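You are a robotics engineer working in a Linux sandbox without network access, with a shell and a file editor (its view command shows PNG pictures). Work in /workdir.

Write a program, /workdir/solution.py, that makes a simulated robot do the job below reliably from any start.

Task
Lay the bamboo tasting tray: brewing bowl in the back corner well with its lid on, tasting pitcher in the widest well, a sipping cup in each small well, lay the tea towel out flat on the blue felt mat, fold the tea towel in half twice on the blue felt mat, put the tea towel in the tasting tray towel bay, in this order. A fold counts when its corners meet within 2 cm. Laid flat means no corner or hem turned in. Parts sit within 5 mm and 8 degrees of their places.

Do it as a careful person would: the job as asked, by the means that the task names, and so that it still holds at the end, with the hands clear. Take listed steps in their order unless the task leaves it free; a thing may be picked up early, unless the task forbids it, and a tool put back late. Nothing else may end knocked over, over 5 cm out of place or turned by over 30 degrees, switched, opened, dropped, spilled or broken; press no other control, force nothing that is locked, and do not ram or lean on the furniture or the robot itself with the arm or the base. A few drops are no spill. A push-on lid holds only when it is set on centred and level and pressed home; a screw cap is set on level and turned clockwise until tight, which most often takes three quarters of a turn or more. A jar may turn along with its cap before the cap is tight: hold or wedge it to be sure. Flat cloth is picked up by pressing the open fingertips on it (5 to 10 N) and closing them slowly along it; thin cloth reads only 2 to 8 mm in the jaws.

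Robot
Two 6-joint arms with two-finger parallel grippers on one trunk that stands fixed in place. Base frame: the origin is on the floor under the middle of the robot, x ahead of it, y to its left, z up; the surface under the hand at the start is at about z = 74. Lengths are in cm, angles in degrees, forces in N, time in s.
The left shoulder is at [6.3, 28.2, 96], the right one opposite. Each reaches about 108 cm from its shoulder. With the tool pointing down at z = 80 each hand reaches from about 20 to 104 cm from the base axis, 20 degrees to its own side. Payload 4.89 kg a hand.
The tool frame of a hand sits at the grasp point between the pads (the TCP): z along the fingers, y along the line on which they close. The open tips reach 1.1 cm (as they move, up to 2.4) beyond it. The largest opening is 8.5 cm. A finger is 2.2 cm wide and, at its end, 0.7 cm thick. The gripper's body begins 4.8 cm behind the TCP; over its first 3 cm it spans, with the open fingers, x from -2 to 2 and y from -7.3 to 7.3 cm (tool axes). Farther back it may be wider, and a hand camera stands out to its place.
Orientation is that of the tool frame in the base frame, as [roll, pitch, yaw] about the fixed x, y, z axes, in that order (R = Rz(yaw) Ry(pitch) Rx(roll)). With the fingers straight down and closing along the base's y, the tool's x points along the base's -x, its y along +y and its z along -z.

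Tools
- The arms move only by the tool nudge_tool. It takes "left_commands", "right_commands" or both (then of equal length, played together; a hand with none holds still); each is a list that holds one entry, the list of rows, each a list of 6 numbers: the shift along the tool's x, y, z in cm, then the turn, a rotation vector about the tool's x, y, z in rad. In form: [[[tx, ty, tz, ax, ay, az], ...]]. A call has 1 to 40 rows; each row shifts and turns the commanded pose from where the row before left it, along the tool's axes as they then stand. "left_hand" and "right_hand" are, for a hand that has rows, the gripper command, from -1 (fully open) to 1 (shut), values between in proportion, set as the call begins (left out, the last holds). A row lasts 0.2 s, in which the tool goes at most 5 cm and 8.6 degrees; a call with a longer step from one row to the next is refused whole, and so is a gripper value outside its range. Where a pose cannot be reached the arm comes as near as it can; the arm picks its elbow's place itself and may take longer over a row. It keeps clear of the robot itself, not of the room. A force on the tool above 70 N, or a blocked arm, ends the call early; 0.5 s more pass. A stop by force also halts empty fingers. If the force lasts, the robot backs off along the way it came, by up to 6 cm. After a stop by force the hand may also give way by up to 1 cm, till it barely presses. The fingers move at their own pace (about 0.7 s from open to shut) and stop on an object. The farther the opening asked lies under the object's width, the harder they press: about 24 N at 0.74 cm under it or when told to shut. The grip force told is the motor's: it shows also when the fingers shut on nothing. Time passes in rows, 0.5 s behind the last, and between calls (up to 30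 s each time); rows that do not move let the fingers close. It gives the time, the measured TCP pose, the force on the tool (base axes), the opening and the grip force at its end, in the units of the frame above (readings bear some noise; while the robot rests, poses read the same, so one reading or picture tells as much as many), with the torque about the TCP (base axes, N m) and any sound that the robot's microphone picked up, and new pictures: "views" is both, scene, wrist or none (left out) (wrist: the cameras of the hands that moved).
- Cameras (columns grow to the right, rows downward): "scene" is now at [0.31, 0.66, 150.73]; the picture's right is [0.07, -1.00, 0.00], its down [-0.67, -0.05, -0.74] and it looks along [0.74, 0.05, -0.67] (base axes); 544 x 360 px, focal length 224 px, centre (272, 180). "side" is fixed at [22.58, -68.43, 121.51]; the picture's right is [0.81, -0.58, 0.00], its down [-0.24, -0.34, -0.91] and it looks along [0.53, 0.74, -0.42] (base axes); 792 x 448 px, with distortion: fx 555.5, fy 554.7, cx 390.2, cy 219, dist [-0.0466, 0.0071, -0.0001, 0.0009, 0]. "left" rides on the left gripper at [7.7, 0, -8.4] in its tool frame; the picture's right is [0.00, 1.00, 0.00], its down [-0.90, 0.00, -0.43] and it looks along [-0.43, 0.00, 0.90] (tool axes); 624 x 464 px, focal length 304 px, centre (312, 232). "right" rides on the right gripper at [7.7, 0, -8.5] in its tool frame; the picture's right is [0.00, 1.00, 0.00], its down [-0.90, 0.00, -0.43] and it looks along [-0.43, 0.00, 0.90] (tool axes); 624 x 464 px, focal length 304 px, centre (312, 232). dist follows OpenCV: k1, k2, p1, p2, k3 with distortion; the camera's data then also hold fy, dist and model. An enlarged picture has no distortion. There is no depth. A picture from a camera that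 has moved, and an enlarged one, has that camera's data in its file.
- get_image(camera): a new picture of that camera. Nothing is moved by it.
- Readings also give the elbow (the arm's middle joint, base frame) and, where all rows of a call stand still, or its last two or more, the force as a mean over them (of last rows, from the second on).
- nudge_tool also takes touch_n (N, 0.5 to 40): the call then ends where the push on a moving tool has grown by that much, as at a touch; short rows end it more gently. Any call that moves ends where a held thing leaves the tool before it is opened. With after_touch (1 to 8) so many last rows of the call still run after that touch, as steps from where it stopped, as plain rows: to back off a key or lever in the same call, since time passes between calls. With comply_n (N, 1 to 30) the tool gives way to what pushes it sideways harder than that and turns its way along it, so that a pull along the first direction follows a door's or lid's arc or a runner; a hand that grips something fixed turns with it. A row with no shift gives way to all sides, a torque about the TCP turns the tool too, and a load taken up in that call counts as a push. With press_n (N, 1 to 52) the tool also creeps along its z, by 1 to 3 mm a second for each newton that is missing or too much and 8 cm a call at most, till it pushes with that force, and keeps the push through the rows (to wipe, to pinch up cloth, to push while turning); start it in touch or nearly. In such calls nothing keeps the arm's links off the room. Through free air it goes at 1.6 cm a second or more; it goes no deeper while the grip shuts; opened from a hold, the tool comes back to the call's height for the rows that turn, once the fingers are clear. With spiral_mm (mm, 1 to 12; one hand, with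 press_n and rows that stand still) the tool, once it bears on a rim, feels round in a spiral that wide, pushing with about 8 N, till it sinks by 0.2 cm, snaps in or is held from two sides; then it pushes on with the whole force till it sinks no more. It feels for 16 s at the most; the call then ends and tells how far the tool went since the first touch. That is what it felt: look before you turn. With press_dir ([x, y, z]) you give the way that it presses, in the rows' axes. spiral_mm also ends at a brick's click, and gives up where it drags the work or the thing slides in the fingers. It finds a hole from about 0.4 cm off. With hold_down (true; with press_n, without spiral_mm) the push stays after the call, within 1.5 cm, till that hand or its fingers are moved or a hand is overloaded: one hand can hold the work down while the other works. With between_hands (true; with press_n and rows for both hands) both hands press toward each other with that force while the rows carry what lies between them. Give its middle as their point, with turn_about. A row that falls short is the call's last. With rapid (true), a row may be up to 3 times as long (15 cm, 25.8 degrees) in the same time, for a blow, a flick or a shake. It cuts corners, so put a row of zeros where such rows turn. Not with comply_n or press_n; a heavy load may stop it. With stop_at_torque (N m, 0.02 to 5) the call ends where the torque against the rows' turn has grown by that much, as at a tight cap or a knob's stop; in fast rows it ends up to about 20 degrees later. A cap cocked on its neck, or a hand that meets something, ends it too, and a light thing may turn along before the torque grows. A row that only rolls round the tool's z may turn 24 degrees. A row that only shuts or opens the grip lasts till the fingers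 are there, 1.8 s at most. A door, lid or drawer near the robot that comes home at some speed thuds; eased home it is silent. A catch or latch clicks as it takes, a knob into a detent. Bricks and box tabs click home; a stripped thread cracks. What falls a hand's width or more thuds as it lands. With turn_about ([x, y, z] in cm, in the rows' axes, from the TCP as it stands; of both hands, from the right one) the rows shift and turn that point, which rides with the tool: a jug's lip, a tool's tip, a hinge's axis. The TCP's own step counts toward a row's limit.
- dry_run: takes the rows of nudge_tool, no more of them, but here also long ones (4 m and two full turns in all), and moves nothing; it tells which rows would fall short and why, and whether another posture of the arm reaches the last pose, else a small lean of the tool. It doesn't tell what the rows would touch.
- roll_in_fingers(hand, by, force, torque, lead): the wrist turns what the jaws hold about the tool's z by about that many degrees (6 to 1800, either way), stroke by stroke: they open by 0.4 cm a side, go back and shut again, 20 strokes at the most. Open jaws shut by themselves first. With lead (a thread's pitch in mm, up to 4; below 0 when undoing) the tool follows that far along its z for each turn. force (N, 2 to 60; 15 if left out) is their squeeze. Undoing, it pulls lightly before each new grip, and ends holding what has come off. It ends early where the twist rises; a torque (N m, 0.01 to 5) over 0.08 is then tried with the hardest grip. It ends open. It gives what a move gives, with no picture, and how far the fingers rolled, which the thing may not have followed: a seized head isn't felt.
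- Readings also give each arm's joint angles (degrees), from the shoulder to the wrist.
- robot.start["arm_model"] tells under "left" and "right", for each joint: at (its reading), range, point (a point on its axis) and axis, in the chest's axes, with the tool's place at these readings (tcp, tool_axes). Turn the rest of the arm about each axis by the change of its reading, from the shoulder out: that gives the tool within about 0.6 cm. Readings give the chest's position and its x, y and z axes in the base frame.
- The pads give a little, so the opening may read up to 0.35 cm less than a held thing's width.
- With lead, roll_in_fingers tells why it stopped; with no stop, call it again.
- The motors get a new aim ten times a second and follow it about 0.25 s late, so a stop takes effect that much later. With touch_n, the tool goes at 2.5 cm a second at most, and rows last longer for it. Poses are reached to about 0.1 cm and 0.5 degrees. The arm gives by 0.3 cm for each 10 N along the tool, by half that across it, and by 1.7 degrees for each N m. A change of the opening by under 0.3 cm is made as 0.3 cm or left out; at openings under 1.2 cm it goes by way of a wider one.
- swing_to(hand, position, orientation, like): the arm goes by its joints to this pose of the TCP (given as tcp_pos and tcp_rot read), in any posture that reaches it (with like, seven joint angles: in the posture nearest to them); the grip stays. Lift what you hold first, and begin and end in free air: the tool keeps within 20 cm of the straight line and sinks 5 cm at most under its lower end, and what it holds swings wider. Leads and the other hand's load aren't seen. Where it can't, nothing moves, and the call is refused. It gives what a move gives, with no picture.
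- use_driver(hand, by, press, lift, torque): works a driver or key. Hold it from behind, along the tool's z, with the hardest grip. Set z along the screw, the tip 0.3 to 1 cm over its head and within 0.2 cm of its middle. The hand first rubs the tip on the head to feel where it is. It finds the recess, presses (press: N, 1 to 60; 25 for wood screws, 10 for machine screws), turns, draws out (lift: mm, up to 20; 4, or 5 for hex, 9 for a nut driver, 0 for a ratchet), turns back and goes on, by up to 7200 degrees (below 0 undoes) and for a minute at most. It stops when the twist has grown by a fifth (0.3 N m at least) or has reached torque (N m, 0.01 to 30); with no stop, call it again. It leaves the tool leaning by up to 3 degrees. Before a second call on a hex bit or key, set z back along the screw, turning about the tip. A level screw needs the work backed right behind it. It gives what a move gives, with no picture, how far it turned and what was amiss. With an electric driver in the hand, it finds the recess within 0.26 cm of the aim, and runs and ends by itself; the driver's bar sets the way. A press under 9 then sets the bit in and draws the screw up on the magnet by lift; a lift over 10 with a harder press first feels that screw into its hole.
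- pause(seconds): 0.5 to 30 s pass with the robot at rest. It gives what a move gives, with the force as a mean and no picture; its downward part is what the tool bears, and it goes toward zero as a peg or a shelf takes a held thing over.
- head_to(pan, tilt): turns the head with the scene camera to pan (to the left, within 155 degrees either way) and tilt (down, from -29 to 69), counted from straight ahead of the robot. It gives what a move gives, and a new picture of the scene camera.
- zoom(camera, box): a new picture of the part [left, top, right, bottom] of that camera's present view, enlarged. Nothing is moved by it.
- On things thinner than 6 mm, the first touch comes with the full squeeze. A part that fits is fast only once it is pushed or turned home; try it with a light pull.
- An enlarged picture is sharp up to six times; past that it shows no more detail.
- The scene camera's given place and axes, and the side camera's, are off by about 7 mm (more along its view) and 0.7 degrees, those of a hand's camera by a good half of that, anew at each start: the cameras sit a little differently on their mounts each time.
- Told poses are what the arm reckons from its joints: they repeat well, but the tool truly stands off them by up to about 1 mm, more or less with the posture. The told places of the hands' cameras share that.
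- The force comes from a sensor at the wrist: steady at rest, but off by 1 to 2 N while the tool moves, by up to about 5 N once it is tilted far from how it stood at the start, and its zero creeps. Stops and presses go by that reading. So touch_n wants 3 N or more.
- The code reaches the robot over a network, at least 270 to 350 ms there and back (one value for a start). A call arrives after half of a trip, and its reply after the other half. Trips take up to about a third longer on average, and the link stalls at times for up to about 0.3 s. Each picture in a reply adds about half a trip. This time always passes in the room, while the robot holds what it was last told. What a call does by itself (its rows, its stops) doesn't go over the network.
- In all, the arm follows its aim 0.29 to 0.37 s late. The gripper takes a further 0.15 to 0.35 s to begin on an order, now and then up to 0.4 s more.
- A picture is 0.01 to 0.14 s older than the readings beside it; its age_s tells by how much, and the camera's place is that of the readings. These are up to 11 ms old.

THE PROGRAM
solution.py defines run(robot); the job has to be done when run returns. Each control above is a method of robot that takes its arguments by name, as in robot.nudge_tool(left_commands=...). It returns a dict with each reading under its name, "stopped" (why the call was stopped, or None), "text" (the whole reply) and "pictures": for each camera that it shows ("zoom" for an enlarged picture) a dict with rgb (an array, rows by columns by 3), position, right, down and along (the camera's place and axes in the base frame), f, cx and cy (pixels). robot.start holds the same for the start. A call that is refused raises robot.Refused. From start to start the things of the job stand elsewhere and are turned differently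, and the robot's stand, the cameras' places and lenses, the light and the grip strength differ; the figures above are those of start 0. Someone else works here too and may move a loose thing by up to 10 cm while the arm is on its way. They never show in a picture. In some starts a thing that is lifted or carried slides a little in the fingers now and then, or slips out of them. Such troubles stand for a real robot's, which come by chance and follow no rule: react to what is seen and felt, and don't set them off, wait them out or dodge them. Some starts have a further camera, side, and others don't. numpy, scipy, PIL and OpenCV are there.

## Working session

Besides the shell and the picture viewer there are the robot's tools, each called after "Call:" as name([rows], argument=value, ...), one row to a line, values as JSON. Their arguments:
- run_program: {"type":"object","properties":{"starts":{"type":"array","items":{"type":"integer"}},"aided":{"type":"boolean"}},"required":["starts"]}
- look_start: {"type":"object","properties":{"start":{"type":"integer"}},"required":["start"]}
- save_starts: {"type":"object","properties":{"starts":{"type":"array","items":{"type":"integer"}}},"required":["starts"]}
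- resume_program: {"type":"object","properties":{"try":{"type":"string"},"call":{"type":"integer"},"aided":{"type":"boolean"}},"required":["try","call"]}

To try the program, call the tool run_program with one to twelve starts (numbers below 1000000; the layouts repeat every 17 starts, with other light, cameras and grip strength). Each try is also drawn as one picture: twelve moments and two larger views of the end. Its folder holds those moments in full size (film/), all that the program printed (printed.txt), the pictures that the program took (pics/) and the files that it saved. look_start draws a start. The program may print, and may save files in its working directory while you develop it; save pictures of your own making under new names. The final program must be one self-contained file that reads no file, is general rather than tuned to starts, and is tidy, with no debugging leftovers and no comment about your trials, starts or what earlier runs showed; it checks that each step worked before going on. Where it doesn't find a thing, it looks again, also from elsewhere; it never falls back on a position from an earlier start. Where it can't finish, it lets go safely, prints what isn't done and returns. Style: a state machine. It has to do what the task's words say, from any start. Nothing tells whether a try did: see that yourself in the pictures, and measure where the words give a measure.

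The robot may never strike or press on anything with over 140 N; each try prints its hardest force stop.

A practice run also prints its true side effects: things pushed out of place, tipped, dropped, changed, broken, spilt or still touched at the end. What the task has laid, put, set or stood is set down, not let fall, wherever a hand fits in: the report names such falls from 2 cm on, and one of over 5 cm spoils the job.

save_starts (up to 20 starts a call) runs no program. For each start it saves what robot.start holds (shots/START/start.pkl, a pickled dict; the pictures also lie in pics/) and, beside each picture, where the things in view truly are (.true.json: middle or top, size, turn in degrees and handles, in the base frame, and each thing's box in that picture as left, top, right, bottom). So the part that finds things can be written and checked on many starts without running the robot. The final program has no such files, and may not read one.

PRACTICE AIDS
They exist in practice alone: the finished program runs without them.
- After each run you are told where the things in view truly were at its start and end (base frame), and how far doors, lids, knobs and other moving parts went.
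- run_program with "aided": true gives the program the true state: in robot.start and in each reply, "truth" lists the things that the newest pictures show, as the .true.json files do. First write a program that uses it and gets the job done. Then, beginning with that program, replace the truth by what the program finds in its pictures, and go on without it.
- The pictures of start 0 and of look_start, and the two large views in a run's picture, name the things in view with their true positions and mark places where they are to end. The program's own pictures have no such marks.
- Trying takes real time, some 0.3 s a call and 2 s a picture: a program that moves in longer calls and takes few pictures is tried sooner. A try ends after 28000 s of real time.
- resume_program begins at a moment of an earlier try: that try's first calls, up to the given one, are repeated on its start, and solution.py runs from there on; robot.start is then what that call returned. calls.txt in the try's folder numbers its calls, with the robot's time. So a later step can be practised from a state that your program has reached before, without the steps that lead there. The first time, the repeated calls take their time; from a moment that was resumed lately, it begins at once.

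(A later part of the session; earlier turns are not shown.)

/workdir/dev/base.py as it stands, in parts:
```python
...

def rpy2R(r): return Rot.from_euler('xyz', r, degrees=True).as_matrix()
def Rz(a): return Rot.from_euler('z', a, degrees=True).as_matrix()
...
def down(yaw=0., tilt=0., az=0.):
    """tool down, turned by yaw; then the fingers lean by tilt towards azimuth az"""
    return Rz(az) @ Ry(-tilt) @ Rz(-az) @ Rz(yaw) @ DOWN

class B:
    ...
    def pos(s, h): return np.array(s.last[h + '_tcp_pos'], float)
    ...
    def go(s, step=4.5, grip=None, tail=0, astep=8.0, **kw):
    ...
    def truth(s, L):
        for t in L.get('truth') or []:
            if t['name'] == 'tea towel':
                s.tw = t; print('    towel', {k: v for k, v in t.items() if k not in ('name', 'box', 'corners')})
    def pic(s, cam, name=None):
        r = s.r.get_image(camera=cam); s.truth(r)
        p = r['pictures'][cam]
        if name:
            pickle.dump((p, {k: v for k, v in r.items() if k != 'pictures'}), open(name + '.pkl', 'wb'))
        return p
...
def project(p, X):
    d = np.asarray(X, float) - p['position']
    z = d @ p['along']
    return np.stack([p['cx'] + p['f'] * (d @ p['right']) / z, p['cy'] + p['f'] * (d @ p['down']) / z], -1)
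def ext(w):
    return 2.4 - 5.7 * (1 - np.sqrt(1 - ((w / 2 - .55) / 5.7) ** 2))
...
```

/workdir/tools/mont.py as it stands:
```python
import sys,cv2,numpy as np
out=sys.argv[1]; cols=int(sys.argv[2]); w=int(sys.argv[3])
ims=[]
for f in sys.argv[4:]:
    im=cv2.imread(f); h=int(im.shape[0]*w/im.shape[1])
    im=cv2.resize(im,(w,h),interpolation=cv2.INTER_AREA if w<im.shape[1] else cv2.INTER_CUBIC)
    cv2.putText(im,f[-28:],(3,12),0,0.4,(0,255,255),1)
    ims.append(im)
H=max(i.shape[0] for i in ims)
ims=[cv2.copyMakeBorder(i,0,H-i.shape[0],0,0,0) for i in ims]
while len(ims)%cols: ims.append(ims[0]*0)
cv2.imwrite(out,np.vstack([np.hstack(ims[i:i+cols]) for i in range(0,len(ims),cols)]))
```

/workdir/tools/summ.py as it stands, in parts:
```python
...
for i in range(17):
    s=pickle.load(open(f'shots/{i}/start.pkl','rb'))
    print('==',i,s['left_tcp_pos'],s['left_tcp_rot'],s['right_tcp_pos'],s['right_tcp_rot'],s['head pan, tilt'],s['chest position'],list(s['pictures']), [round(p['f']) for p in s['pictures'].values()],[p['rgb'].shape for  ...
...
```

Call:
run_program(starts=[0], aided=true)

```text
start 0: the program ran to its end; ended at 28 s after 16 calls; force stops 0; side effects: tt towel is still touched; picture: runs/003_start0/film.png
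truly, at the start (base frame, cm): bamboo tasting tray middle [73.7, 30.3, 75.1], turned -91.0 degrees; brewing bowl middle [91.9, 48.8, 76.4], turned -7.0 degrees; tasting pitcher middle [90.9, 25.2, 76.4], turned -3.0 degrees; sipping cup middle [91.5, 16.2, 75.4], turned 2.0 degrees; sipping cup middle [104.1, 18.1, 75.4], turned -13.0 degrees; brewing bowl lid middle [96.8, 34.3, 75.3], turned 4.0 degrees; tea towel middle [77.4, -31.9, 75.4], its own corners [[80.0, -33.5, 74.1], [85.5, -37.3, 74.1], [72.6, -39.1, 74.1], [66.9, -22.2, 74.7]], 37% lying open; blue felt mat top [81.0, -5.5, 74.4], turned -90.0 degrees; tasting tray towel bay top [73.6, 23.5, 74.6], turned -91.0 degrees; bamboo size sign middle [74.0, -56.0, 80.9], turned -85.0 degrees
truly, at the end (base frame, cm): bamboo tasting tray middle [73.7, 30.3, 75.1], turned -91.0 degrees; brewing bowl middle [91.9, 48.8, 76.4], turned -7.0 degrees; tasting pitcher middle [90.9, 25.2, 76.4], turned -3.0 degrees; sipping cup middle [91.5, 16.2, 75.4], turned 2.0 degrees; sipping cup middle [104.1, 18.1, 75.4], turned -13.0 degrees; brewing bowl lid middle [96.8, 34.3, 75.3], turned 4.0 degrees; tea towel middle [72.3, -8.1, 101.1], its own corners [[79.7, -12.3, 95.6], [69.7, -5.1, 82.4], [76.8, -11.9, 96.8], [71.5, -7.6, 118.8]], 15% lying open; blue felt mat top [81.0, -5.5, 74.4], turned -90.0 degrees; tasting tray towel bay top [73.6, 23.5, 74.6], turned -91.0 degrees
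wn_corners': [[80.0, -33.5, 74.1], [85.5, -37.3, 74.1], [72.5, -39.1, 74.1], [67.9, -23.2, 74.1]], 'lies_open': 0.37}
    towel {'centre': [77.4, -31.9, 75.4], 'top_z': 78.1, 'own_corners': [[80.0, -33.5, 74.1], [85.5, -37.3, 74.1], [72.5, -39.1, 74.1], [67.9, -23.2, 74.1]], 'lies_open': 0.37}
[5 t=12.2 real=38] r [68.63, -23.8, 81.81] [180.0, 0.1, -134.6] F[-0.5, -0.2, -0.1] w=0.2 g=23.9 
    towel {'centre': [77.3, -31.8, 75.6], 'top_z': 80.1, 'own_corners': [[80.0, -33.5, 74.1], [85.5, -37.3, 74.1], [72.4, -39.1, 74.1], [68.0, -23.4, 78.6]], 'lies_open': 0.38}
    towel {'centre': [77.3, -31.8, 75.6], 'top_z': 80.1, 'own_corners': [[80.0, -33.5, 74.1], [85.5, -37.3, 74.1], [72.4, -39.1, 74.1], [68.0, -23.4, 78.6]], 'lies_open': 0.38}
[6 t=16.4 real=62] r [71.89, -25.85, 111.93] [179.9, 0.1, -134.6] F[-0.2, -0.5, -0.5] w=0.2 g=24.2 
    towel {'centre': [72.1, -25.8, 91.2], 'top_z': 110.2, 'own_corners': [[80.9, -28.4, 85.4], [70.1, -26.1, 74.1], [75.8, -30.4, 86.5], [71.3, -25.5, 108.7]], 'lies_open': 0.15}
    towel {'centre': [72.3, -26.5, 91.2], 'top_z': 110.2, 'own_corners': [[81.5, -30.5, 86.1], [70.0, -26.1, 74.1], [76.1, -32.0, 86.8], [71.3, -25.5, 108.7]], 'lies_open': 0.15}
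[7 t=20.7 real=81] r [72.05, -7.95, 121.97] [-179.7, 0.1, -135.0] F[-0.2, 0.1, -0.1] w=0.2 g=23.3 
    towel {'centre': [71.9, -8.0, 101.2], 'top_z': 120.2, 'own_corners': [[79.7, -11.9, 95.5], [69.0, -4.7, 82.5], [75.9, -12.6, 96.6], [71.5, -7.6, 118.8]], 'lies_open': 0.16}
    towel {'centre': [72.4, -8.3, 101.1], 'top_z': 120.2, 'own_corners': [[78.9, -13.1, 95.6], [69.9, -5.3, 82.3], [76.8, -11.8, 96.8], [71.5, -7.6, 118.8]], 'lies_open': 0.14}
    towel {'centre': [72.2, -7.9, 101.2], 'top_z': 120.2, 'own_corners': [[79.9, -11.8, 95.5], [69.6, -4.8, 82.4], [76.8, -12.2, 96.8], [71.5, -7.6, 118.8]], 'lies_open': 0.16}
[67.63614501 19.63774825 99.55064407] [[-5.21315317e-02 -9.87762965e-01  1.46991931e-01]
 [ 3.30166367e-01 -1.55962573e-01 -9.30948895e-01]
 [ 9.42482081e-01  5.55111512e-17  3.34256678e-01]]
every row is in reach
[8 t=27.6 real=111] l [67.93, 21.98, 100.03] [179.8, 60.2, 90.1] F[0.6, 0.9, -1.1] w=8.53 g=0.1 
    towel {'centre': [72.4, -8.1, 101.1], 'top_z': 120.2, 'own_corners': [[79.7, -12.2, 95.6], [69.8, -5.0, 82.4], [76.8, -11.8, 96.8], [71.5, -7.6, 118.8]], 'lies_open': 0.15}
    towel {'centre': [72.3, -8.1, 101.1], 'top_z': 120.2, 'own_corners': [[79.7, -12.3, 95.6], [69.8, -5.1, 82.3], [76.8, -11.9, 96.7], [71.5, -7.6, 118.8]], 'lies_open': 0.15}
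```

```bash
cd /workdir; d=$(ls -d runs/* | tail -1); cat $d/printed.txt | cut -c1-300; python3 tools/mont.py out/m.png 3 624 $(ls $d/pics/*.png | grep -v 000_)
```

```text
[1 t=2.1 real=3] l [62.02, 24.99, 99.99] [180.0, 0.1, -180.0] F[0.7, 0.7, 0.1] w=8.53 g=0.0 r [67.93, -24.01, 88.0] [179.7, -0.1, -135.1] F[0.0, -0.4, 0.2] w=8.53 g=0.0 
    towel {'centre': [77.4, -31.9, 75.4], 'top_z': 78.1, 'own_corners': [[80.0, -33.5, 74.1], [85.5, -37.3, 74.1], [72.6, -39.1, 74.1], [66.9, -22.2, 74.7]], 'lies_open': 0.37}
[2 t=4.6 real=6] r [68.74, -23.8, 77.81] [180.0, 0.1, -134.7] F[-0.4, 0.1, 0.0] w=2.99 g=0.1 
    towel {'centre': [77.4, -31.9, 75.4], 'top_z': 78.1, 'own_corners': [[80.0, -33.5, 74.1], [85.5, -37.3, 74.1], [72.6, -39.1, 74.1], [66.9, -22.2, 74.7]], 'lies_open': 0.37}
[3 t=6.8 real=12] r [68.73, -23.77, 76.9] [179.9, 0.3, -134.7] F[-0.7, 0.0, 8.4] w=3.04 g=0.6 
    towel {'centre': [77.4, -31.9, 75.4], 'top_z': 78.1, 'own_corners': [[80.0, -33.5, 74.1], [85.5, -37.3, 74.1], [72.6, -39.1, 74.1], [66.9, -22.2, 74.4]], 'lies_open': 0.37}
time_s: 6.8
left_tcp_pos: [62.0, 25.01, 99.99]
left_tcp_rot: [180.0, 0.0, -180.0]
left_ft_force: [0.0, 1.1, 0.2]
left_mean force: [0.12, 0.79, 0.07]
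left_moment: [-0.15, 0.0, 0.0]
left_grip_width: 8.5
[4 t=9.9 real=26] r [68.71, -23.75, 76.85] [-179.9, 0.6, -134.6] F[-2.4, 1.7, 7.6] w=0.23 g=23.5 
    towel {'centre': [77.4, -31.9, 75.4], 'top_z': 78.1, 'own_corners': [[80.0, -33.5, 74.1], [85.5, -37.3, 74.1], [72.5, -39.1, 74.1], [67.9, -23.2, 74.1]], 'lies_open': 0.37}
    towel {'centre': [77.4, -31.9, 75.4], 'top_z': 78.1, 'own_corners': [[80.0, -33.5, 74.1], [85.5, -37.3, 74.1], [72.5, -39.1, 74.1], [67.9, -23.2, 74.1]], 'lies_open': 0.37}
[5 t=12.2 real=38] r [68.63, -23.8, 81.81] [180.0, 0.1, -134.6] F[-0.5, -0.2, -0.1] w=0.2 g=23.9 
    towel {'centre': [77.3, -31.8, 75.6], 'top_z': 80.1, 'own_corners': [[80.0, -33.5, 74.1], [85.5, -37.3, 74.1], [72.4, -39.1, 74.1], [68.0, -23.4, 78.6]], 'lies_open': 0.38}
    towel {'centre': [77.3, -31.8, 75.6], 'top_z': 80.1, 'own_corners': [[80.0, -33.5, 74.1], [85.5, -37.3, 74.1], [72.4, -39.1, 74.1], [68.0, -23.4, 78.6]], 'lies_open': 0.38}
[6 t=16.4 real=62] r [71.89, -25.85, 111.93] [179.9, 0.1, -134.6] F[-0.2, -0.5, -0.5] w=0.2 g=24.2 
    towel {'centre': [72.1, -25.8, 91.2], 'top_z': 110.2, 'own_corners': [[80.9, -28.4, 85.4], [70.1, -26.1, 74.1], [75.8, -30.4, 86.5], [71.3, -25.5, 108.7]], 'lies_open': 0.15}
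    towel {'centre': [72.3, -26.5, 91.2], 'top_z': 110.2, 'own_corners': [[81.5, -30.5, 86.1], [70.0, -26.1, 74.1], [76.1, -32.0, 86.8], [71.3, -25.5, 108.7]], 'lies_open': 0.15}
[7 t=20.7 real=81] r [72.05, -7.95, 121.97] [-179.7, 0.1, -135.0] F[-0.2, 0.1, -0.1] w=0.2 g=23.3 
    towel {'centre': [71.9, -8.0, 101.2], 'top_z': 120.2, 'own_corners': [[79.7, -11.9, 95.5], [69.0, -4.7, 82.5], [75.9, -12.6, 96.6], [71.5, -7.6, 118.8]], 'lies_open': 0.16}
    towel {'centre': [72.4, -8.3, 101.1], 'top_z': 120.2, 'own_corners': [[78.9, -13.1, 95.6], [69.9, -5.3, 82.3], [76.8, -11.8, 96.8], [71.5, -7.6, 118.8]], 'lies_open': 0.14}
    towel {'centre': [72.2, -7.9, 101.2], 'top_z': 120.2, 'own_corners': [[79.9, -11.8, 95.5], [69.6, -4.8, 82.4], [76.8, -12.2, 96.8], [71.5, -7.6, 118.8]], 'lies_open': 0.16}
[67.63614501 19.63774825 99.55064407] [[-5.21315317e-02 -9.87762965e-01  1.46991931e-01]
 [ 3.30166367e-01 -1.55962573e-01 -9.30948895e-01]
 [ 9.42482081e-01  5.55111512e-17  3.34256678e-01]]
every row is in reach
[8 t=27.6 real=111] l [67.93, 21.98, 100.03] [179.8, 60.2, 90.1] F[0.6, 0.9, -1.1] w=8.53 g=0.1 
    towel {'centre': [72.4, -8.1, 101.1], 'top_z': 120.2, 'own_corners': [[79.7, -12.2, 95.6], [69.8, -5.0, 82.4], [76.8, -11.8, 96.8], [71.5, -7.6, 118.8]], 'lies_open': 0.15}
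    towel {'centre': [72.3, -8.1, 101.1], 'top_z': 120.2, 'own_corners': [[79.7, -12.3, 95.6], [69.8, -5.1, 82.3], [76.8, -11.9, 96.7], [71.5, -7.6, 118.8]], 'lies_open': 0.15}
```

View /workdir/out/m.png

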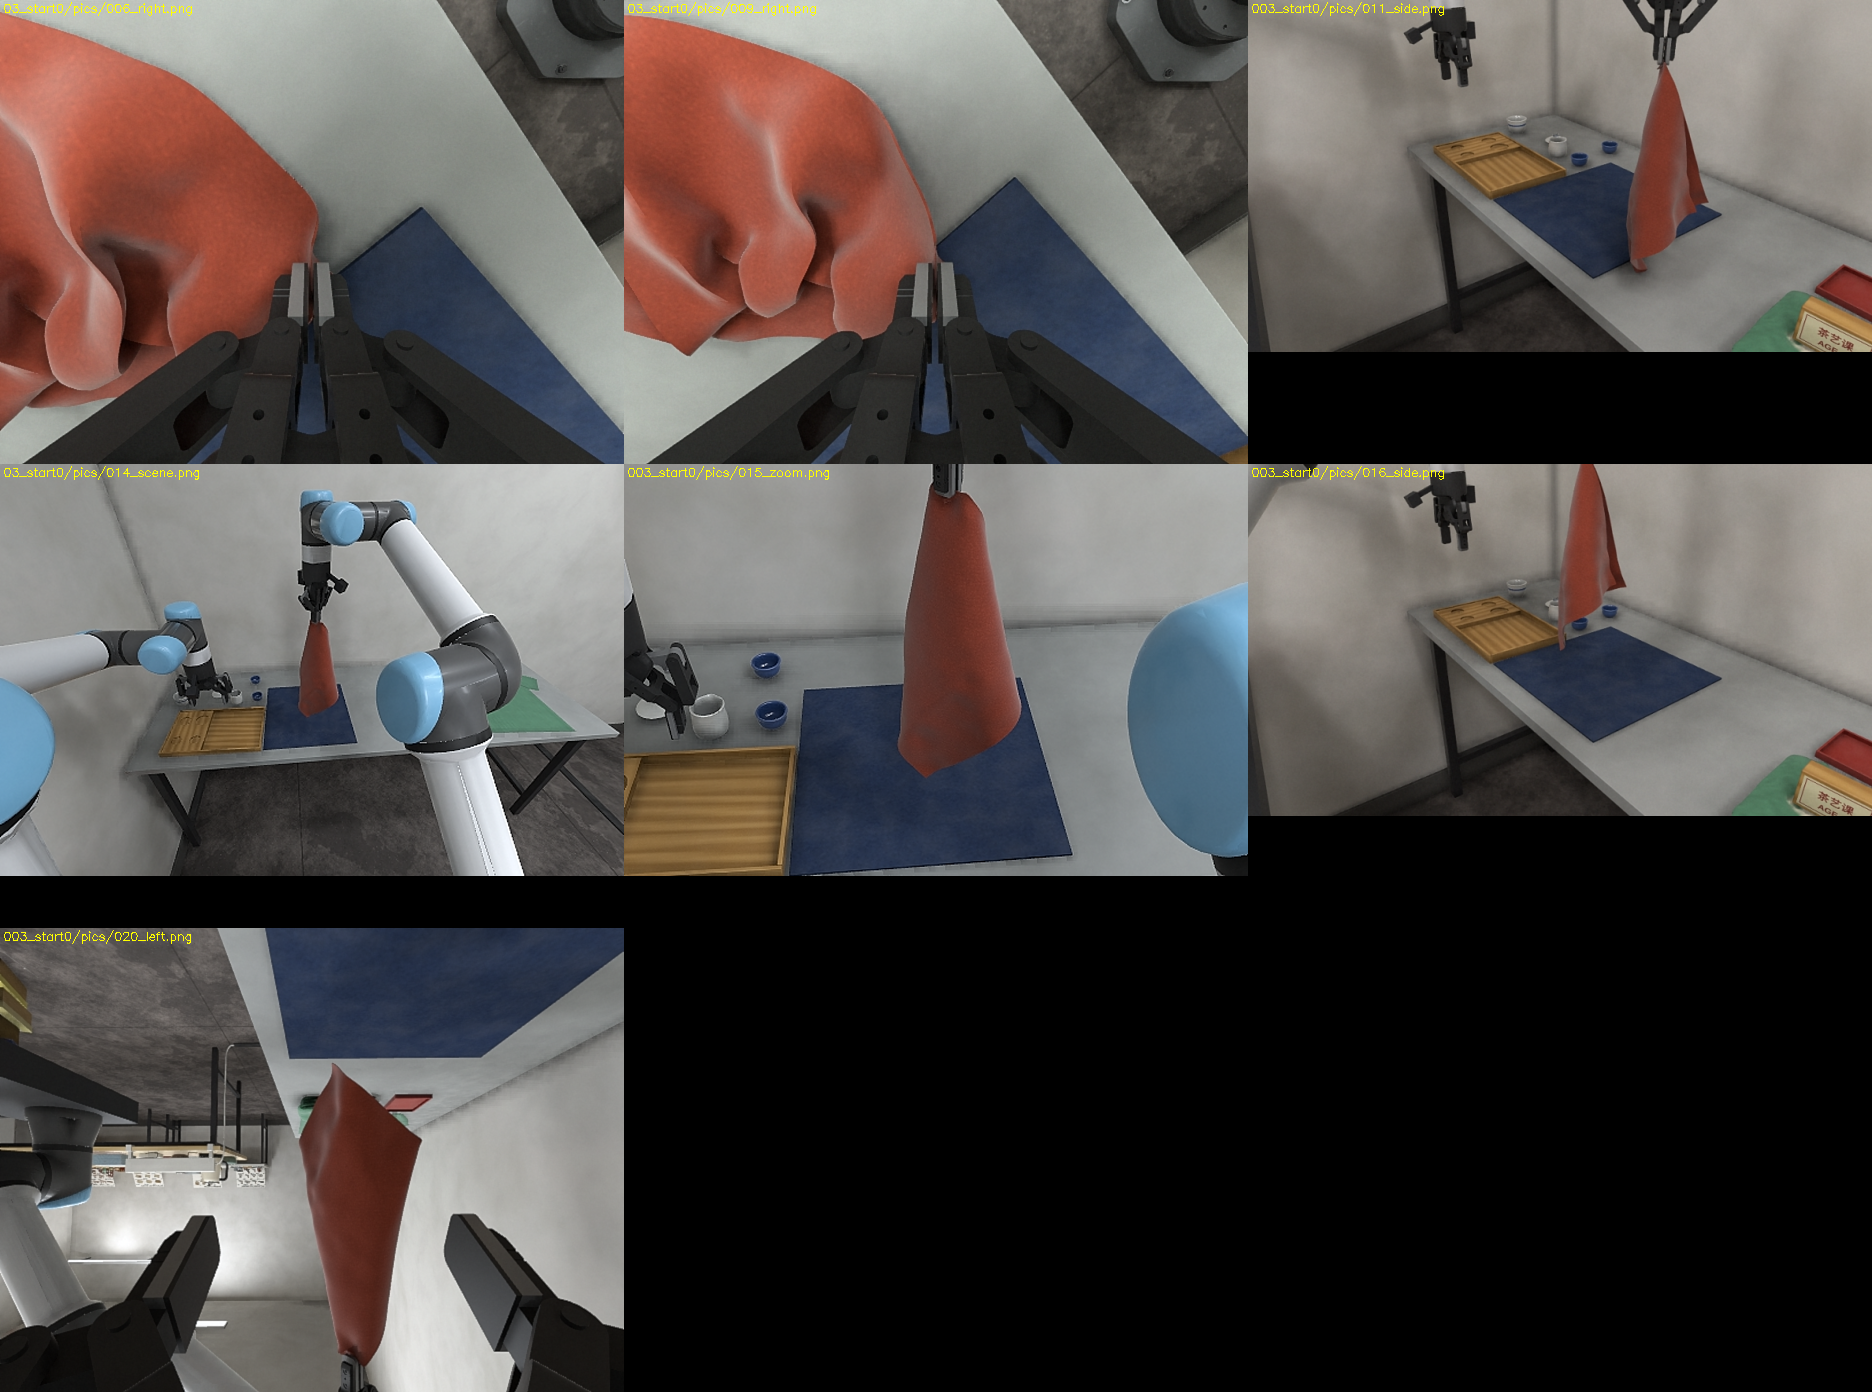

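```bash
cd /workdir; python3 - <<'E'
import pickle,re
s=open('dev/base.py').read()
s=s.replace("def rpy2R","LOG = []\ndef print(*a):\n    with open('log.txt', 'a') as f: f.write(' '.join(str(x) for x in a) + '\\n')\ndef rpy2R",1)
s=s.replace("""s.tw = t; print('    towel', {k: v for k, v in t.items() if k not in ('name', 'box', 'corners')})""",
"""
                if t['own_corners'] != getattr(s, 'tw', {}).get('own_corners'): print('    tw', t['own_corners'], t['top_z'], t['lies_open'])
                s.tw = t""".lstrip('\n').lstrip())
s+='''
def which(robot, n=17):
    T = %s
    return int(np.argmin(np.linalg.norm(np.array(T) - robot.start['left_tcp_pos'], axis=1)))
def topview(p, z=74.5, x0=55, x1=105, y0=-50, y1=20, res=.125):
    xs = x1 - res * np.arange(int((x1 - x0) / res)); ys = y1 - res * np.arange(int((y1 - y0) / res))
    X, Y = np.meshgrid(xs, ys, indexing='ij')
    uv = project(p, np.stack([X, Y, X * 0 + z], -1)).astype(np.float32)
    return cv2.remap(p['rgb'], uv[..., 0], uv[..., 1], cv2.INTER_LINEAR)
def snap(b, name, h='right', y=-8):
    o = 'left' if h == 'right' else 'right'
    b.go(**{h: ([78, y, 110], down()), o: ([66, 28 if o == 'left' else -36, 105], down())}, grip=8.5)
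    p = b.pic(h, name)
    im = topview(p)[..., ::-1].copy()
    for k, c in enumerate(b.tw['own_corners']):
        cv2.circle(im, (int((20 - c[1]) * 8), int((105 - c[0]) * 8)), 3, (0, 255, 255), 1)
    cv2.imwrite('v_%%03d_%%s.png' %% (b.n, name), im)
def shot(b, cam='side'):
    p = b.pic(cam); cv2.imwrite('v_%%03d_%%s.png' %% (b.n, cam), p['rgb'][..., ::-1])
def pinch2(b, tg, w=3.0, press=7):
    """tg: hand -> (xyz of the surface, R)"""
    e = ext(w)
    b.go(**{h: [(np.array(p) - R[:, 2] * e + [0, 0, 7], R), (np.array(p) - R[:, 2] * e + [0, 0, 0.8], R)] for h, (p, R) in tg.items()}, grip=w)
    b.go(**{h: (None, None) for h in tg}, tail=3, press_n=press)
    b.go(**{h: (None, None) for h in tg}, tail=3, press_n=press, grip=0)
''' % [pickle.load(open(f'shots/{i}/start.pkl','rb'))['left_tcp_pos'] for i in range(17)]
open('dev/base.py','w').write(s)
E
grep -n "tw" dev/base.py | head
cat > dev/e3.py <<'E'
def run(robot):
    b = B(robot); v = which(robot)
    if v in (0, 1):
        pinch2(b, {'left': ([68.2, -23.6, 74.5], down(0)), 'right': ([73.5, -40.3, 74.5], down(0))})
        b.go(left=[([68.2, -23.6, 85], None), ([70, 3, 108], None)], right=[([73.5, -40.3, 85], None), ([70, -14, 108], None)], step=2.5)
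        shot(b)
        for k in range(6):
            b.go(left=(b.pos('left') + [0, 2, 0], None), right=(None, None), step=.4, touch_n=3.5)
            if b.last['stopped']: break
        shot(b)
        d = b.pos('left')[1] - b.pos('right')[1]
        def both(x, z, tilt=0): return dict(left=([x, -5.5 + d / 2, z], down(0, tilt)), right=([x, -5.5 - d / 2, z], down(0, tilt)))
        def path(*a):
            q = [both(*k) for k in a]
            return dict(left=[k['left'] for k in q], right=[k['right'] for k in q])
        if v == 0:
            b.go(**path((60, 106), (62, 102), (88, 81, 10), (92, 77.8, 15)), step=2)
        else:
            b.go(**path((96, 106, 30), (94, 102, 25), (70, 81, 0), (66, 77.8, 0)), step=2)
        shot(b)
        b.go(left=(None, None), right=(None, None), grip=3, tail=2)
        b.go(left=(b.pos('left') + [0, 0, 10], None), right=(b.pos('right') + [0, 0, 10], None))
        snap(b, 'laid')
    else:
        b.go(left=([62, 28, 100], down()))
        pinch2(b, {'right': ([68.2, -23.6, 74.5], down(45))})
        if v == 2:
            b.go(right=[([72, -26, 116], None), ([70, -32, 116], down(0)), ([72, -30, 113], down(0)), ([80, 3, 80], down(0)), ([81, 8, 78], down(0))], step=2.5)
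        else:
            b.go(right=[([69, -22, 82], None), ([75, 5, 82], down(0)), ([76, 7, 78], down(0))], step=2.5)
        shot(b)
        b.go(right=(None, None), grip=3, tail=2)
        b.go(right=(b.pos('right') + [0, 0, 10], None))
        snap(b, 'laid')
E
cat dev/base.py dev/e3.py > solution.py
cat > tools/show.sh <<'E'
#!/bin/bash
# show.sh N cols width : montage of v_*.png of the last N runs
cd /workdir; ds=$(ls -d runs/* | tail -$1)
python3 tools/mont.py out/m.png $2 $3 $(for d in $ds; do ls $d/v_*.png; done)
E
chmod +x tools/show.sh
```

```text
68:                if t['own_corners'] != getattr(s, 'tw', {}).get('own_corners'): print('    tw', t['own_corners'], t['top_z'], t['lies_open'])
69:                s.tw = t
119:    for k, c in enumerate(b.tw['own_corners']):
```

Call:
run_program(starts=[0,1,2,3], aided=true)

```text
start 0: the program ran to its end; ended at 32 s after 14 calls; force stops 0; side effects: tt towel on the floor; picture: runs/004_start0/film.png
truly, at the start (base frame, cm): bamboo tasting tray middle [73.7, 30.3, 75.1], turned -91.0 degrees; brewing bowl middle [91.9, 48.8, 76.4], turned -7.0 degrees; tasting pitcher middle [90.9, 25.2, 76.4], turned -3.0 degrees; sipping cup middle [91.5, 16.2, 75.4], turned 2.0 degrees; sipping cup middle [104.1, 18.1, 75.4], turned -13.0 degrees; brewing bowl lid middle [96.8, 34.3, 75.3], turned 4.0 degrees; tea towel middle [77.4, -31.9, 75.4], its own corners [[80.0, -33.5, 74.1], [85.5, -37.3, 74.1], [72.6, -39.1, 74.1], [66.9, -22.2, 74.7]], 37% lying open; blue felt mat top [81.0, -5.5, 74.4], turned -90.0 degrees; tasting tray towel bay top [73.6, 23.5, 74.6], turned -91.0 degrees; bamboo size sign middle [74.0, -56.0, 80.9], turned -85.0 degrees
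truly, at the end (base frame, cm): bamboo tasting tray middle [73.7, 30.3, 75.1], turned -91.0 degrees; brewing bowl middle [91.9, 48.8, 76.4], turned -7.0 degrees; tasting pitcher middle [90.9, 25.2, 76.4], turned -3.0 degrees; sipping cup middle [91.5, 16.2, 75.4], turned 2.0 degrees; sipping cup middle [104.1, 18.1, 75.4], turned -13.0 degrees; brewing bowl lid middle [96.8, 34.3, 75.3], turned 4.0 degrees; tea towel middle [62.6, 2.8, 1.2], its own corners [[64.7, -13.3, 0.1], [71.2, 9.4, 0.1], [57.0, 15.0, 0.1], [61.6, -7.6, 1.0]], 43% lying open; blue felt mat top [81.0, -5.5, 74.4], turned -90.0 degrees; tasting tray towel bay top [73.6, 23.5, 74.6], turned -91.0 degrees

start 1: the program ran to its end; ended at 42 s after 15 calls; force stops 0; side effects: none; picture: runs/004_start1/film.png
truly, at the start (base frame, cm): bamboo tasting tray middle [72.2, 36.6, 75.1], turned -86.0 degrees; brewing bowl middle [93.8, 48.5, 76.4], turned 17.0 degrees; tasting pitcher middle [94.2, 27.5, 76.4], turned -7.0 degrees; sipping cup middle [89.0, 16.7, 75.4], turned 9.0 degrees; sipping cup middle [104.8, 15.4, 75.4], turned -21.0 degrees; brewing bowl lid middle [96.0, 35.7, 75.3], turned 3.0 degrees; tea towel middle [77.4, -31.9, 75.4], its own corners [[80.0, -33.5, 74.1], [85.5, -37.3, 74.1], [72.6, -39.1, 74.1], [66.9, -22.2, 74.7]], 37% lying open; blue felt mat top [81.0, -5.5, 74.4], turned -90.0 degrees; tasting tray towel bay top [72.7, 29.8, 74.6], turned -86.0 degrees; bamboo size sign middle [74.0, -56.0, 80.9], turned -85.0 degrees; folded green t-shirt middle [74.3, -55.7, 77.1], turned -89.0 degrees; folded green t-shirt middle [75.4, -56.4, 75.0], turned -91.0 degrees
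truly, at the end (base frame, cm): bamboo tasting tray middle [72.2, 36.6, 75.1], turned -86.0 degrees; brewing bowl middle [93.8, 48.5, 76.4], turned 17.0 degrees; tasting pitcher middle [94.2, 27.5, 76.4], turned -7.0 degrees; sipping cup middle [89.0, 16.7, 75.4], turned 9.0 degrees; sipping cup middle [104.8, 15.4, 75.4], turned -21.0 degrees; brewing bowl lid middle [96.0, 35.7, 75.3], turned 3.0 degrees; tea towel middle [77.9, -7.9, 74.8], its own corners [[93.1, 3.0, 74.5], [91.7, -10.5, 74.9], [69.5, -12.5, 74.5], [63.8, 5.4, 75.0]], 74% lying open; blue felt mat top [81.0, -5.5, 74.4], turned -90.0 degrees; tasting tray towel bay top [72.7, 29.8, 74.6], turned -86.0 degrees

start 2: the program ran to its end; ended at 27 s after 11 calls; force stops 0; side effects: none; picture: runs/004_start2/film.png
truly, at the start (base frame, cm): bamboo tasting tray middle [74.0, 32.7, 75.1], turned -86.0 degrees; brewing bowl middle [93.2, 45.3, 76.4], turned 11.0 degrees; tasting pitcher middle [94.6, 27.7, 76.4], turned -10.0 degrees; sipping cup middle [90.8, 19.5, 75.4], turned -14.0 degrees; sipping cup middle [101.0, 17.4, 75.4], turned 21.0 degrees; brewing bowl lid middle [96.8, 35.9, 75.3], turned 2.0 degrees; tea towel middle [77.4, -31.9, 75.4], its own corners [[80.0, -33.5, 74.1], [85.5, -37.3, 74.1], [72.6, -39.1, 74.1], [66.9, -22.2, 74.7]], 37% lying open; blue felt mat top [81.0, -5.5, 74.4], turned -90.0 degrees; tasting tray towel bay top [74.4, 25.9, 74.6], turned -86.0 degrees
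truly, at the end (base frame, cm): bamboo tasting tray middle [74.0, 32.7, 75.1], turned -86.0 degrees; brewing bowl middle [93.2, 45.3, 76.4], turned 11.0 degrees; tasting pitcher middle [94.6, 27.7, 76.4], turned -10.0 degrees; sipping cup middle [90.8, 19.5, 75.4], turned -14.0 degrees; sipping cup middle [101.0, 17.4, 75.4], turned 21.0 degrees; brewing bowl lid middle [96.8, 35.9, 75.3], turned 2.0 degrees; tea towel middle [75.9, -9.1, 74.8], its own corners [[91.5, -16.9, 74.5], [67.5, -26.5, 74.1], [72.8, -14.8, 75.0], [80.3, 9.4, 74.5]], 75% lying open; blue felt mat top [81.0, -5.5, 74.4], turned -90.0 degrees; tasting tray towel bay top [74.4, 25.9, 74.6], turned -86.0 degrees

start 3: the program ran to its end; ended at 20 s after 10 calls; force stops 0; side effects: none; picture: runs/004_start3/film.png
truly, at the start (base frame, cm): bamboo tasting tray middle [72.8, 36.4, 75.1], turned -96.0 degrees; brewing bowl middle [94.2, 49.5, 76.4], turned -22.0 degrees; tasting pitcher middle [92.6, 27.2, 76.4], turned -4.0 degrees; sipping cup middle [91.0, 15.9, 75.4], turned 3.0 degrees; sipping cup middle [103.6, 7.7, 75.4], turned -34.0 degrees; brewing bowl lid middle [95.3, 38.0, 75.3], turned -14.0 degrees; tea towel middle [77.4, -31.9, 75.4], its own corners [[80.0, -33.5, 74.1], [85.5, -37.3, 74.1], [72.6, -39.1, 74.1], [66.9, -22.2, 74.7]], 37% lying open; blue felt mat top [81.0, -5.5, 74.4], turned -90.0 degrees; tasting tray towel bay top [72.1, 29.6, 74.6], turned -96.0 degrees; bamboo size sign middle [74.0, -56.0, 80.9], turned -85.0 degrees; folded green t-shirt middle [74.3, -55.7, 77.1], turned -89.0 degrees; folded green t-shirt middle [75.4, -56.4, 75.0], turned -91.0 degrees
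truly, at the end (base frame, cm): bamboo tasting tray middle [72.8, 36.4, 75.1], turned -96.0 degrees; brewing bowl middle [94.2, 49.5, 76.4], turned -22.0 degrees; tasting pitcher middle [92.6, 27.2, 76.4], turned -4.0 degrees; sipping cup middle [91.0, 15.9, 75.4], turned 3.0 degrees; sipping cup middle [103.6, 7.7, 75.4], turned -34.0 degrees; brewing bowl lid middle [95.3, 38.0, 75.3], turned -14.0 degrees; tea towel middle [75.3, -9.2, 75.3], its own corners [[79.6, -18.3, 74.5], [79.4, -22.2, 76.1], [61.9, -13.8, 74.1], [75.6, 8.3, 74.5]], 49% lying open; blue felt mat top [81.0, -5.5, 74.4], turned -90.0 degrees; tasting tray towel bay top [72.1, 29.6, 74.6], turned -96.0 degrees
```

```bash
cd /workdir; for d in $(ls -d runs/* | tail -4); do echo $d; tail -2 $d/log.txt | cut -c1-250; done; cat runs/004*/log.txt | cut -c1-220; tools/show.sh 4 4 480
```

```text
runs/004_start0
[9 t=28.9 real=147] l [60.87, 4.59, 116.11] [-180.0, 0.1, 180.0] F[0.5, 0.4, -0.4] w=2.99 g=0.1 r [60.78, -15.35, 116.02] [179.9, 0.1, -180.0] F[0.2, 0.4, 0.1] w=2.99 g=0.0 
[10 t=31.3 real=150] l [65.9, 28.05, 105.04] [-180.0, 0.0, -179.9] F[0.2, -0.1, -0.2] w=8.53 g=0.1 r [77.96, -7.99, 110.01] [-180.0, -0.1, 180.0] F[-0.8, 0.3, 0.7] w=8.47 g=0.1 
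runs/004_start1
    tw [[93.1, 3.0, 74.5], [91.7, -10.5, 74.9], [69.5, -12.5, 74.5], [63.8, 5.4, 75.0]] 77.1 0.74
[11 t=41.0 real=190] l [66.01, 27.93, 104.98] [179.9, -0.1, -179.9] F[0.0, 0.2, 0.0] w=8.52 g=0.1 r [78.0, -8.17, 110.05] [179.9, 0.1, 179.9] F[-0.3, -0.3, -0.3] w=8.52 g=0.1 
runs/004_start2
[8 t=24.4 real=100] r [80.87, 8.22, 87.56] [179.8, -0.1, 179.9] F[0.1, 0.8, -0.3] w=3.0 g=0.1 
[9 t=26.8 real=103] l [65.94, 27.97, 105.01] [180.0, -0.1, 180.0] F[-0.5, -0.5, 0.1] w=8.5 g=0.0 r [78.21, -8.02, 110.12] [-180.0, -0.3, -180.0] F[-0.1, 0.7, -0.3] w=8.5 g=0.0 
runs/004_start3
[7 t=17.4 real=63] r [75.94, 7.0, 87.66] [179.8, -0.1, -179.9] F[-0.2, -0.3, -0.4] w=3.0 g=0.2 
[8 t=19.7 real=65] l [66.0, 28.0, 105.03] [180.0, -0.1, 180.0] F[-0.5, -0.2, 0.4] w=8.52 g=0.2 r [77.93, -7.96, 110.02] [-180.0, -0.1, -179.9] F[-0.4, -0.4, -0.7] w=8.52 g=0.0 
[1 t=4.1 real=7] l [68.21, -23.63, 77.56] [-179.9, 0.0, -180.0] F[0.0, 0.1, -0.2] w=3.04 g=0.0 r [73.54, -40.23, 77.63] [180.0, 0.1, -180.0] F[-0.3, -0.2, 0.0] w=3.04 g=0.0 
    tw [[80.0, -33.5, 74.1], [85.5, -37.3, 74.1], [72.5, -39.1, 74.1], [66.9, -22.2, 74.7]] 78.2 0.37
[2 t=5.9 real=14] l [68.2, -23.68, 76.73] [180.0, 0.1, -180.0] F[-0.2, 0.8, 6.2] w=3.07 g=0.7 r [73.56, -40.23, 76.65] [180.0, 0.2, -180.0] F[0.1, -0.5, 2.2] w=3.04 g=0.1 
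    tw [[80.0, -33.5, 74.1], [85.5, -37.3, 74.1], [72.3, -38.4, 74.1], [66.9, -22.2, 74.5]] 78.2 0.37
[3 t=12.6 real=58] l [68.22, -23.67, 76.78] [180.0, 0.2, 180.0] F[1.2, 2.1, 7.0] w=0.2 g=24.4 r [73.57, -40.19, 76.7] [179.9, 0.1, -180.0] F[-1.4, 0.2, 7.0] w=0.35 g=2.3 
    tw [[80.0, -33.5, 74.1], [85.5, -37.3, 74.1], [72.3, -39.4, 74.0], [67.3, -23.6, 74.0]] 78.3 0.34
[4 t=17.4 real=87] l [70.15, 3.02, 107.58] [180.0, 0.1, 180.0] F[0.2, -0.1, -0.2] w=0.2 g=23.6 r [70.02, -13.89, 107.7] [180.0, 0.1, -180.0] F[-0.2, -0.2, 0.3] w=0.12 g=24.2 
    tw [[71.9, 3.0, 77.8], [72.9, -12.7, 77.0], [68.6, -18.1, 102.5], [69.2, 3.1, 104.8]] 105.9 0.13
    tw [[71.9, 3.5, 77.7], [74.0, -15.6, 77.2], [68.6, -18.0, 102.2], [69.2, 3.1, 104.8]] 105.9 0.14
[5 t=20.0 real=99] l [70.13, 4.97, 107.64] [-179.9, 0.1, -179.9] F[-0.1, -1.5, 0.1] w=0.2 g=23.4 r [70.02, -13.89, 107.67] [179.9, 0.0, -180.0] F[0.0, 0.8, 0.2] w=0.12 g=23.9 
    tw [[69.4, 5.3, 77.6], [71.2, -14.5, 76.8], [68.4, -18.1, 102.7], [69.1, 5.0, 104.9]] 105.9 0.11
[6 t=21.9 real=110] l [70.04, 6.08, 107.5] [-179.8, 0.0, -179.9] F[0.0, -2.3, 0.1] w=0.2 g=23.7 r [70.01, -13.69, 107.7] [179.8, 0.1, 179.9] F[0.0, 3.5, -0.3] w=0.12 g=23.6 stopped in row 5 (left hand): the force on the 
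    tw [[69.9, 5.2, 77.4], [71.5, -14.2, 76.8], [66.9, -17.3, 102.4], [69.1, 6.2, 104.7]] 105.8 0.11
    tw [[69.0, 5.0, 77.5], [71.6, -14.7, 76.9], [67.4, -17.6, 102.2], [69.1, 6.1, 104.7]] 105.8 0.11
[7 t=24.5 real=132] l [60.9, 4.63, 106.15] [-180.0, 0.1, 180.0] F[0.5, 0.4, -0.5] w=0.2 g=23.6 r [60.81, -15.36, 106.05] [179.9, 0.1, -180.0] F[-0.1, 0.4, -0.6] w=0.0 g=19.8 stopped in row 6 (right hand): the held thing 
    tw [[57.6, 1.0, 76.6], [56.5, 21.7, 69.9], [50.8, 9.9, 80.7], [59.9, 4.7, 103.4]] 104.4 0.22
    tw [[61.7, 1.1, 76.1], [54.3, 9.5, 66.1], [53.1, 0.8, 79.6], [59.9, 4.7, 103.4]] 104.5 0.16
[8 t=27.2 real=145] l [60.87, 4.6, 106.18] [-180.0, 0.1, 180.0] F[0.2, 0.4, -0.2] w=2.99 g=0.1 r [60.78, -15.35, 106.08] [179.9, 0.0, -180.0] F[-0.1, 0.2, 0.2] w=2.99 g=0.0 
    tw [[64.7, -13.3, 0.1], [71.2, 9.4, 0.1], [57.0, 15.0, 0.1], [61.6, -7.6, 1.0]] 4.7 0.43
[9 t=28.9 real=147] l [60.87, 4.59, 116.11] [-180.0, 0.1, 180.0] F[0.5, 0.4, -0.4] w=2.99 g=0.1 r [60.78, -15.35, 116.02] [179.9, 0.1, -180.0] F[0.2, 0.4, 0.1] w=2.99 g=0.0 
[10 t=31.3 real=150] l [65.9, 28.05, 105.04] [-180.0, 0.0, -179.9] F[0.2, -0.1, -0.2] w=8.53 g=0.1 r [77.96, -7.99, 110.01] [-180.0, -0.1, 180.0] F[-0.8, 0.3, 0.7] w=8.47 g=0.1 
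[1 t=4.1 real=6] l [68.28, -23.64, 77.65] [179.9, 0.1, -179.9] F[0.5, 0.1, -0.1] w=3.05 g=0.0 r [73.54, -40.35, 77.62] [180.0, 0.1, -180.0] F[0.0, 0.0, 0.2] w=3.05 g=0.1 
    tw [[80.0, -33.5, 74.1], [85.5, -37.3, 74.1], [72.5, -39.1, 74.1], [66.9, -22.2, 74.7]] 78.2 0.37
[2 t=6.0 real=13] l [68.31, -23.61, 76.85] [179.8, 0.1, -179.9] F[-0.2, 0.3, 6.9] w=3.07 g=0.5 r [73.51, -40.36, 76.63] [180.0, 0.2, -180.0] F[-0.1, -0.1, 1.9] w=3.05 g=0.1 
    tw [[80.0, -33.5, 74.1], [85.5, -37.3, 74.1], [72.3, -38.5, 74.1], [66.9, -22.2, 74.7]] 78.2 0.37
[3 t=12.6 real=56] l [68.34, -23.46, 76.89] [179.6, 0.1, -179.9] F[-1.6, 4.3, 7.4] w=0.12 g=21.1 r [73.57, -40.27, 76.67] [-179.8, 0.2, -180.0] F[-0.8, 0.2, 6.6] w=0.41 g=1.9 
    tw [[80.0, -33.6, 74.1], [85.5, -37.3, 74.1], [72.4, -39.5, 74.0], [67.1, -23.4, 74.9]] 78.3 0.37
[4 t=17.4 real=82] l [70.11, 3.01, 107.53] [179.9, 0.2, -179.9] F[0.5, -0.1, 0.1] w=0.12 g=20.6 r [69.99, -14.12, 107.74] [-179.8, 0.1, -180.0] F[-0.1, 0.0, -0.3] w=0.12 g=20.6 
    tw [[67.3, 1.9, 76.7], [72.9, -16.7, 78.2], [67.5, -14.9, 100.5], [68.9, 3.0, 105.7]] 105.7 0.17
    tw [[67.3, 1.4, 76.7], [73.9, -15.6, 78.3], [67.6, -14.7, 100.5], [68.9, 3.0, 105.6]] 105.6 0.18
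[5 t=20.0 real=96] l [70.12, 5.0, 107.57] [179.8, 0.2, -179.9] F[0.5, 0.2, -0.1] w=0.12 g=20.4 r [70.0, -14.15, 107.75] [-179.9, 0.1, -180.0] F[-0.2, -0.5, -0.7] w=0.12 g=20.9 
    tw [[67.8, 2.5, 76.8], [73.5, -15.9, 78.2], [67.8, -14.6, 100.4], [68.9, 5.0, 105.7]] 105.9 0.13
[6 t=22.0 real=104] l [70.04, 6.95, 107.53] [-180.0, 0.2, -179.8] F[0.4, -2.6, -0.4] w=0.12 g=20.8 r [69.99, -14.08, 107.75] [180.0, 0.1, -180.0] F[-0.4, 2.3, -0.8] w=0.12 g=20.6 
    tw [[68.0, 2.9, 77.0], [73.0, -15.9, 78.1], [67.6, -14.3, 100.4], [68.9, 7.0, 105.7]] 105.7 0.11
[7 t=23.6 real=112] l [70.11, 7.37, 107.63] [-180.0, 0.2, -179.8] F[0.5, -3.0, -0.2] w=0.17 g=20.9 r [69.96, -13.82, 107.77] [179.5, 0.1, 179.8] F[0.0, 3.5, -0.3] w=0.12 g=20.2 stopped in row 4 (right hand): the force on
    tw [[67.6, 3.6, 77.1], [73.0, -16.0, 78.1], [67.4, -13.9, 100.5], [69.0, 7.4, 105.8]] 105.8 0.11
    tw [[67.8, 3.6, 77.1], [73.0, -15.8, 78.1], [67.4, -13.9, 100.5], [68.9, 7.4, 105.8]] 105.8 0.11
[8 t=32.5 real=160] l [65.99, 5.04, 77.71] [-179.7, -0.2, -180.0] F[0.7, -4.8, 0.2] w=0.17 g=20.3 r [66.08, -16.3, 77.74] [180.0, 0.0, 179.8] F[0.4, 5.9, -0.1] w=0.12 g=20.4 
    tw [[93.1, 3.0, 74.5], [91.4, -10.4, 75.3], [69.5, -12.7, 74.5], [64.8, 5.1, 75.8]] 77.6 0.75
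    tw [[93.1, 3.0, 74.5], [91.3, -10.4, 75.3], [69.5, -12.7, 74.5], [64.8, 5.1, 75.8]] 77.5 0.75
[9 t=36.1 real=182] l [66.01, 4.97, 77.71] [-179.6, -0.2, -179.9] F[0.5, 0.3, 0.1] w=3.05 g=0.2 r [66.07, -16.21, 77.78] [179.9, 0.0, 179.8] F[0.3, 0.0, 0.3] w=3.0 g=0.0 
    tw [[93.1, 3.0, 74.5], [91.6, -10.5, 74.9], [69.5, -12.6, 74.5], [63.8, 5.4, 75.0]] 77.1 0.74
[10 t=37.7 real=185] l [65.97, 5.09, 87.66] [179.9, -0.2, -179.9] F[0.4, 0.3, -0.8] w=3.05 g=0.0 r [66.05, -16.37, 87.75] [-179.6, 0.0, -179.7] F[0.0, 0.0, -0.3] w=3.05 g=0.0 
    tw [[93.1, 3.0, 74.5], [91.7, -10.5, 74.9], [69.5, -12.5, 74.5], [63.8, 5.4, 75.0]] 77.1 0.74
[11 t=41.0 real=190] l [66.01, 27.93, 104.98] [179.9, -0.1, -179.9] F[0.0, 0.2, 0.0] w=8.52 g=0.1 r [78.0, -8.17, 110.05] [179.9, 0.1, 179.9] F[-0.3, -0.3, -0.3] w=8.52 g=0.1 
[1 t=1.5 real=2] l [62.03, 27.95, 99.95] [180.0, -0.2, 180.0] F[-0.5, -0.1, 0.0] w=8.5 g=0.0 
    tw [[80.0, -33.5, 74.1], [85.5, -37.3, 74.1], [72.6, -39.1, 74.1], [66.9, -22.2, 74.7]] 78.1 0.37
[2 t=4.3 real=4] r [68.16, -23.6, 77.64] [-179.8, -0.1, -135.0] F[0.8, 0.7, 0.6] w=3.0 g=0.0 
[3 t=6.1 real=9] r [68.18, -23.6, 76.88] [-179.8, 0.0, -135.0] F[-0.6, 0.1, 5.7] w=3.04 g=0.7 
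    tw [[80.0, -33.5, 74.1], [85.5, -37.3, 74.1], [72.6, -39.1, 74.1], [66.9, -22.2, 74.4]] 78.1 0.37
[4 t=8.9 real=23] r [68.25, -23.65, 76.93] [-179.7, 0.1, -135.0] F[0.8, -2.9, 6.5] w=0.2 g=35.7 
    tw [[80.0, -33.5, 74.1], [85.5, -37.3, 74.1], [72.5, -39.1, 74.1], [67.8, -23.2, 74.4]] 78.1 0.37
[5 t=17.9 real=72] r [78.63, -2.09, 84.8] [179.8, -0.2, 179.9] F[0.9, 0.4, 0.2] w=0.2 g=35.3 
    tw [[80.6, -23.7, 74.2], [69.9, -29.3, 74.1], [75.7, -18.3, 74.9], [78.7, -1.4, 81.7]] 83.4 0.47
[6 t=20.1 real=84] r [80.87, 8.23, 77.68] [179.8, -0.1, 179.9] F[0.6, 0.0, -0.1] w=0.2 g=36.1 
    tw [[91.4, -17.0, 74.5], [67.5, -26.5, 74.1], [72.8, -14.8, 75.0], [81.0, 8.9, 74.6]] 77.8 0.75
    tw [[91.5, -16.9, 74.5], [67.5, -26.5, 74.1], [72.8, -14.8, 75.0], [80.9, 8.9, 74.5]] 77.8 0.74
[7 t=22.8 real=95] r [80.86, 8.22, 77.64] [179.8, -0.2, 179.9] F[0.4, 0.2, 0.2] w=3.0 g=0.1 
    tw [[91.5, -16.9, 74.5], [67.5, -26.5, 74.1], [72.8, -14.8, 75.0], [80.3, 9.4, 74.5]] 77.7 0.75
[8 t=24.4 real=100] r [80.87, 8.22, 87.56] [179.8, -0.1, 179.9] F[0.1, 0.8, -0.3] w=3.0 g=0.1 
[9 t=26.8 real=103] l [65.94, 27.97, 105.01] [180.0, -0.1, 180.0] F[-0.5, -0.5, 0.1] w=8.5 g=0.0 r [78.21, -8.02, 110.12] [-180.0, -0.3, -180.0] F[-0.1, 0.7, -0.3] w=8.5 g=0.0 
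[1 t=1.3 real=2] l [62.0, 27.91, 99.89] [179.9, -0.2, -180.0] F[-0.4, 0.0, 0.5] w=8.52 g=0.0 
    tw [[80.0, -33.5, 74.1], [85.5, -37.3, 74.1], [72.6, -39.1, 74.1], [66.9, -22.2, 74.7]] 78.1 0.37
[2 t=3.9 real=5] r [68.23, -23.55, 77.61] [179.9, 0.0, -135.1] F[-0.3, 0.2, 0.1] w=3.03 g=0.0 
[3 t=5.7 real=10] r [68.26, -23.56, 76.85] [179.8, 0.1, -135.0] F[-2.6, -1.6, 8.7] w=3.03 g=1.0 
    tw [[80.0, -33.5, 74.1], [85.5, -37.3, 74.1], [72.6, -39.1, 74.1], [66.9, -22.2, 74.4]] 78.1 0.37
[4 t=8.5 real=23] r [68.31, -23.6, 76.9] [-179.8, 0.1, -135.0] F[1.0, -1.8, 6.0] w=0.21 g=30.8 
    tw [[80.0, -33.5, 74.1], [85.5, -37.3, 74.1], [72.5, -39.1, 74.1], [67.9, -23.3, 74.3]] 78.1 0.37
[5 t=13.0 real=49] r [75.92, 7.04, 77.68] [179.8, -0.1, -179.9] F[-0.4, 0.2, 0.3] w=0.21 g=30.9 
    tw [[79.6, -18.3, 74.5], [79.4, -22.2, 76.1], [61.9, -13.8, 74.1], [75.9, 7.7, 74.6]] 77.8 0.49
[6 t=15.7 real=60] r [75.91, 7.01, 77.68] [179.8, -0.2, -179.9] F[-0.1, 0.4, 0.0] w=3.0 g=0.1 
    tw [[79.6, -18.3, 74.5], [79.4, -22.2, 76.1], [61.9, -13.8, 74.1], [75.6, 8.3, 74.5]] 78.0 0.49
[7 t=17.4 real=63] r [75.94, 7.0, 87.66] [179.8, -0.1, -179.9] F[-0.2, -0.3, -0.4] w=3.0 g=0.2 
[8 t=19.7 real=65] l [66.0, 28.0, 105.03] [180.0, -0.1, 180.0] F[-0.5, -0.2, 0.4] w=8.52 g=0.2 r [77.93, -7.96, 110.02] [-180.0, -0.1, -179.9] F[-0.4, -0.4, -0.7] w=8.52 g=0.0 
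```

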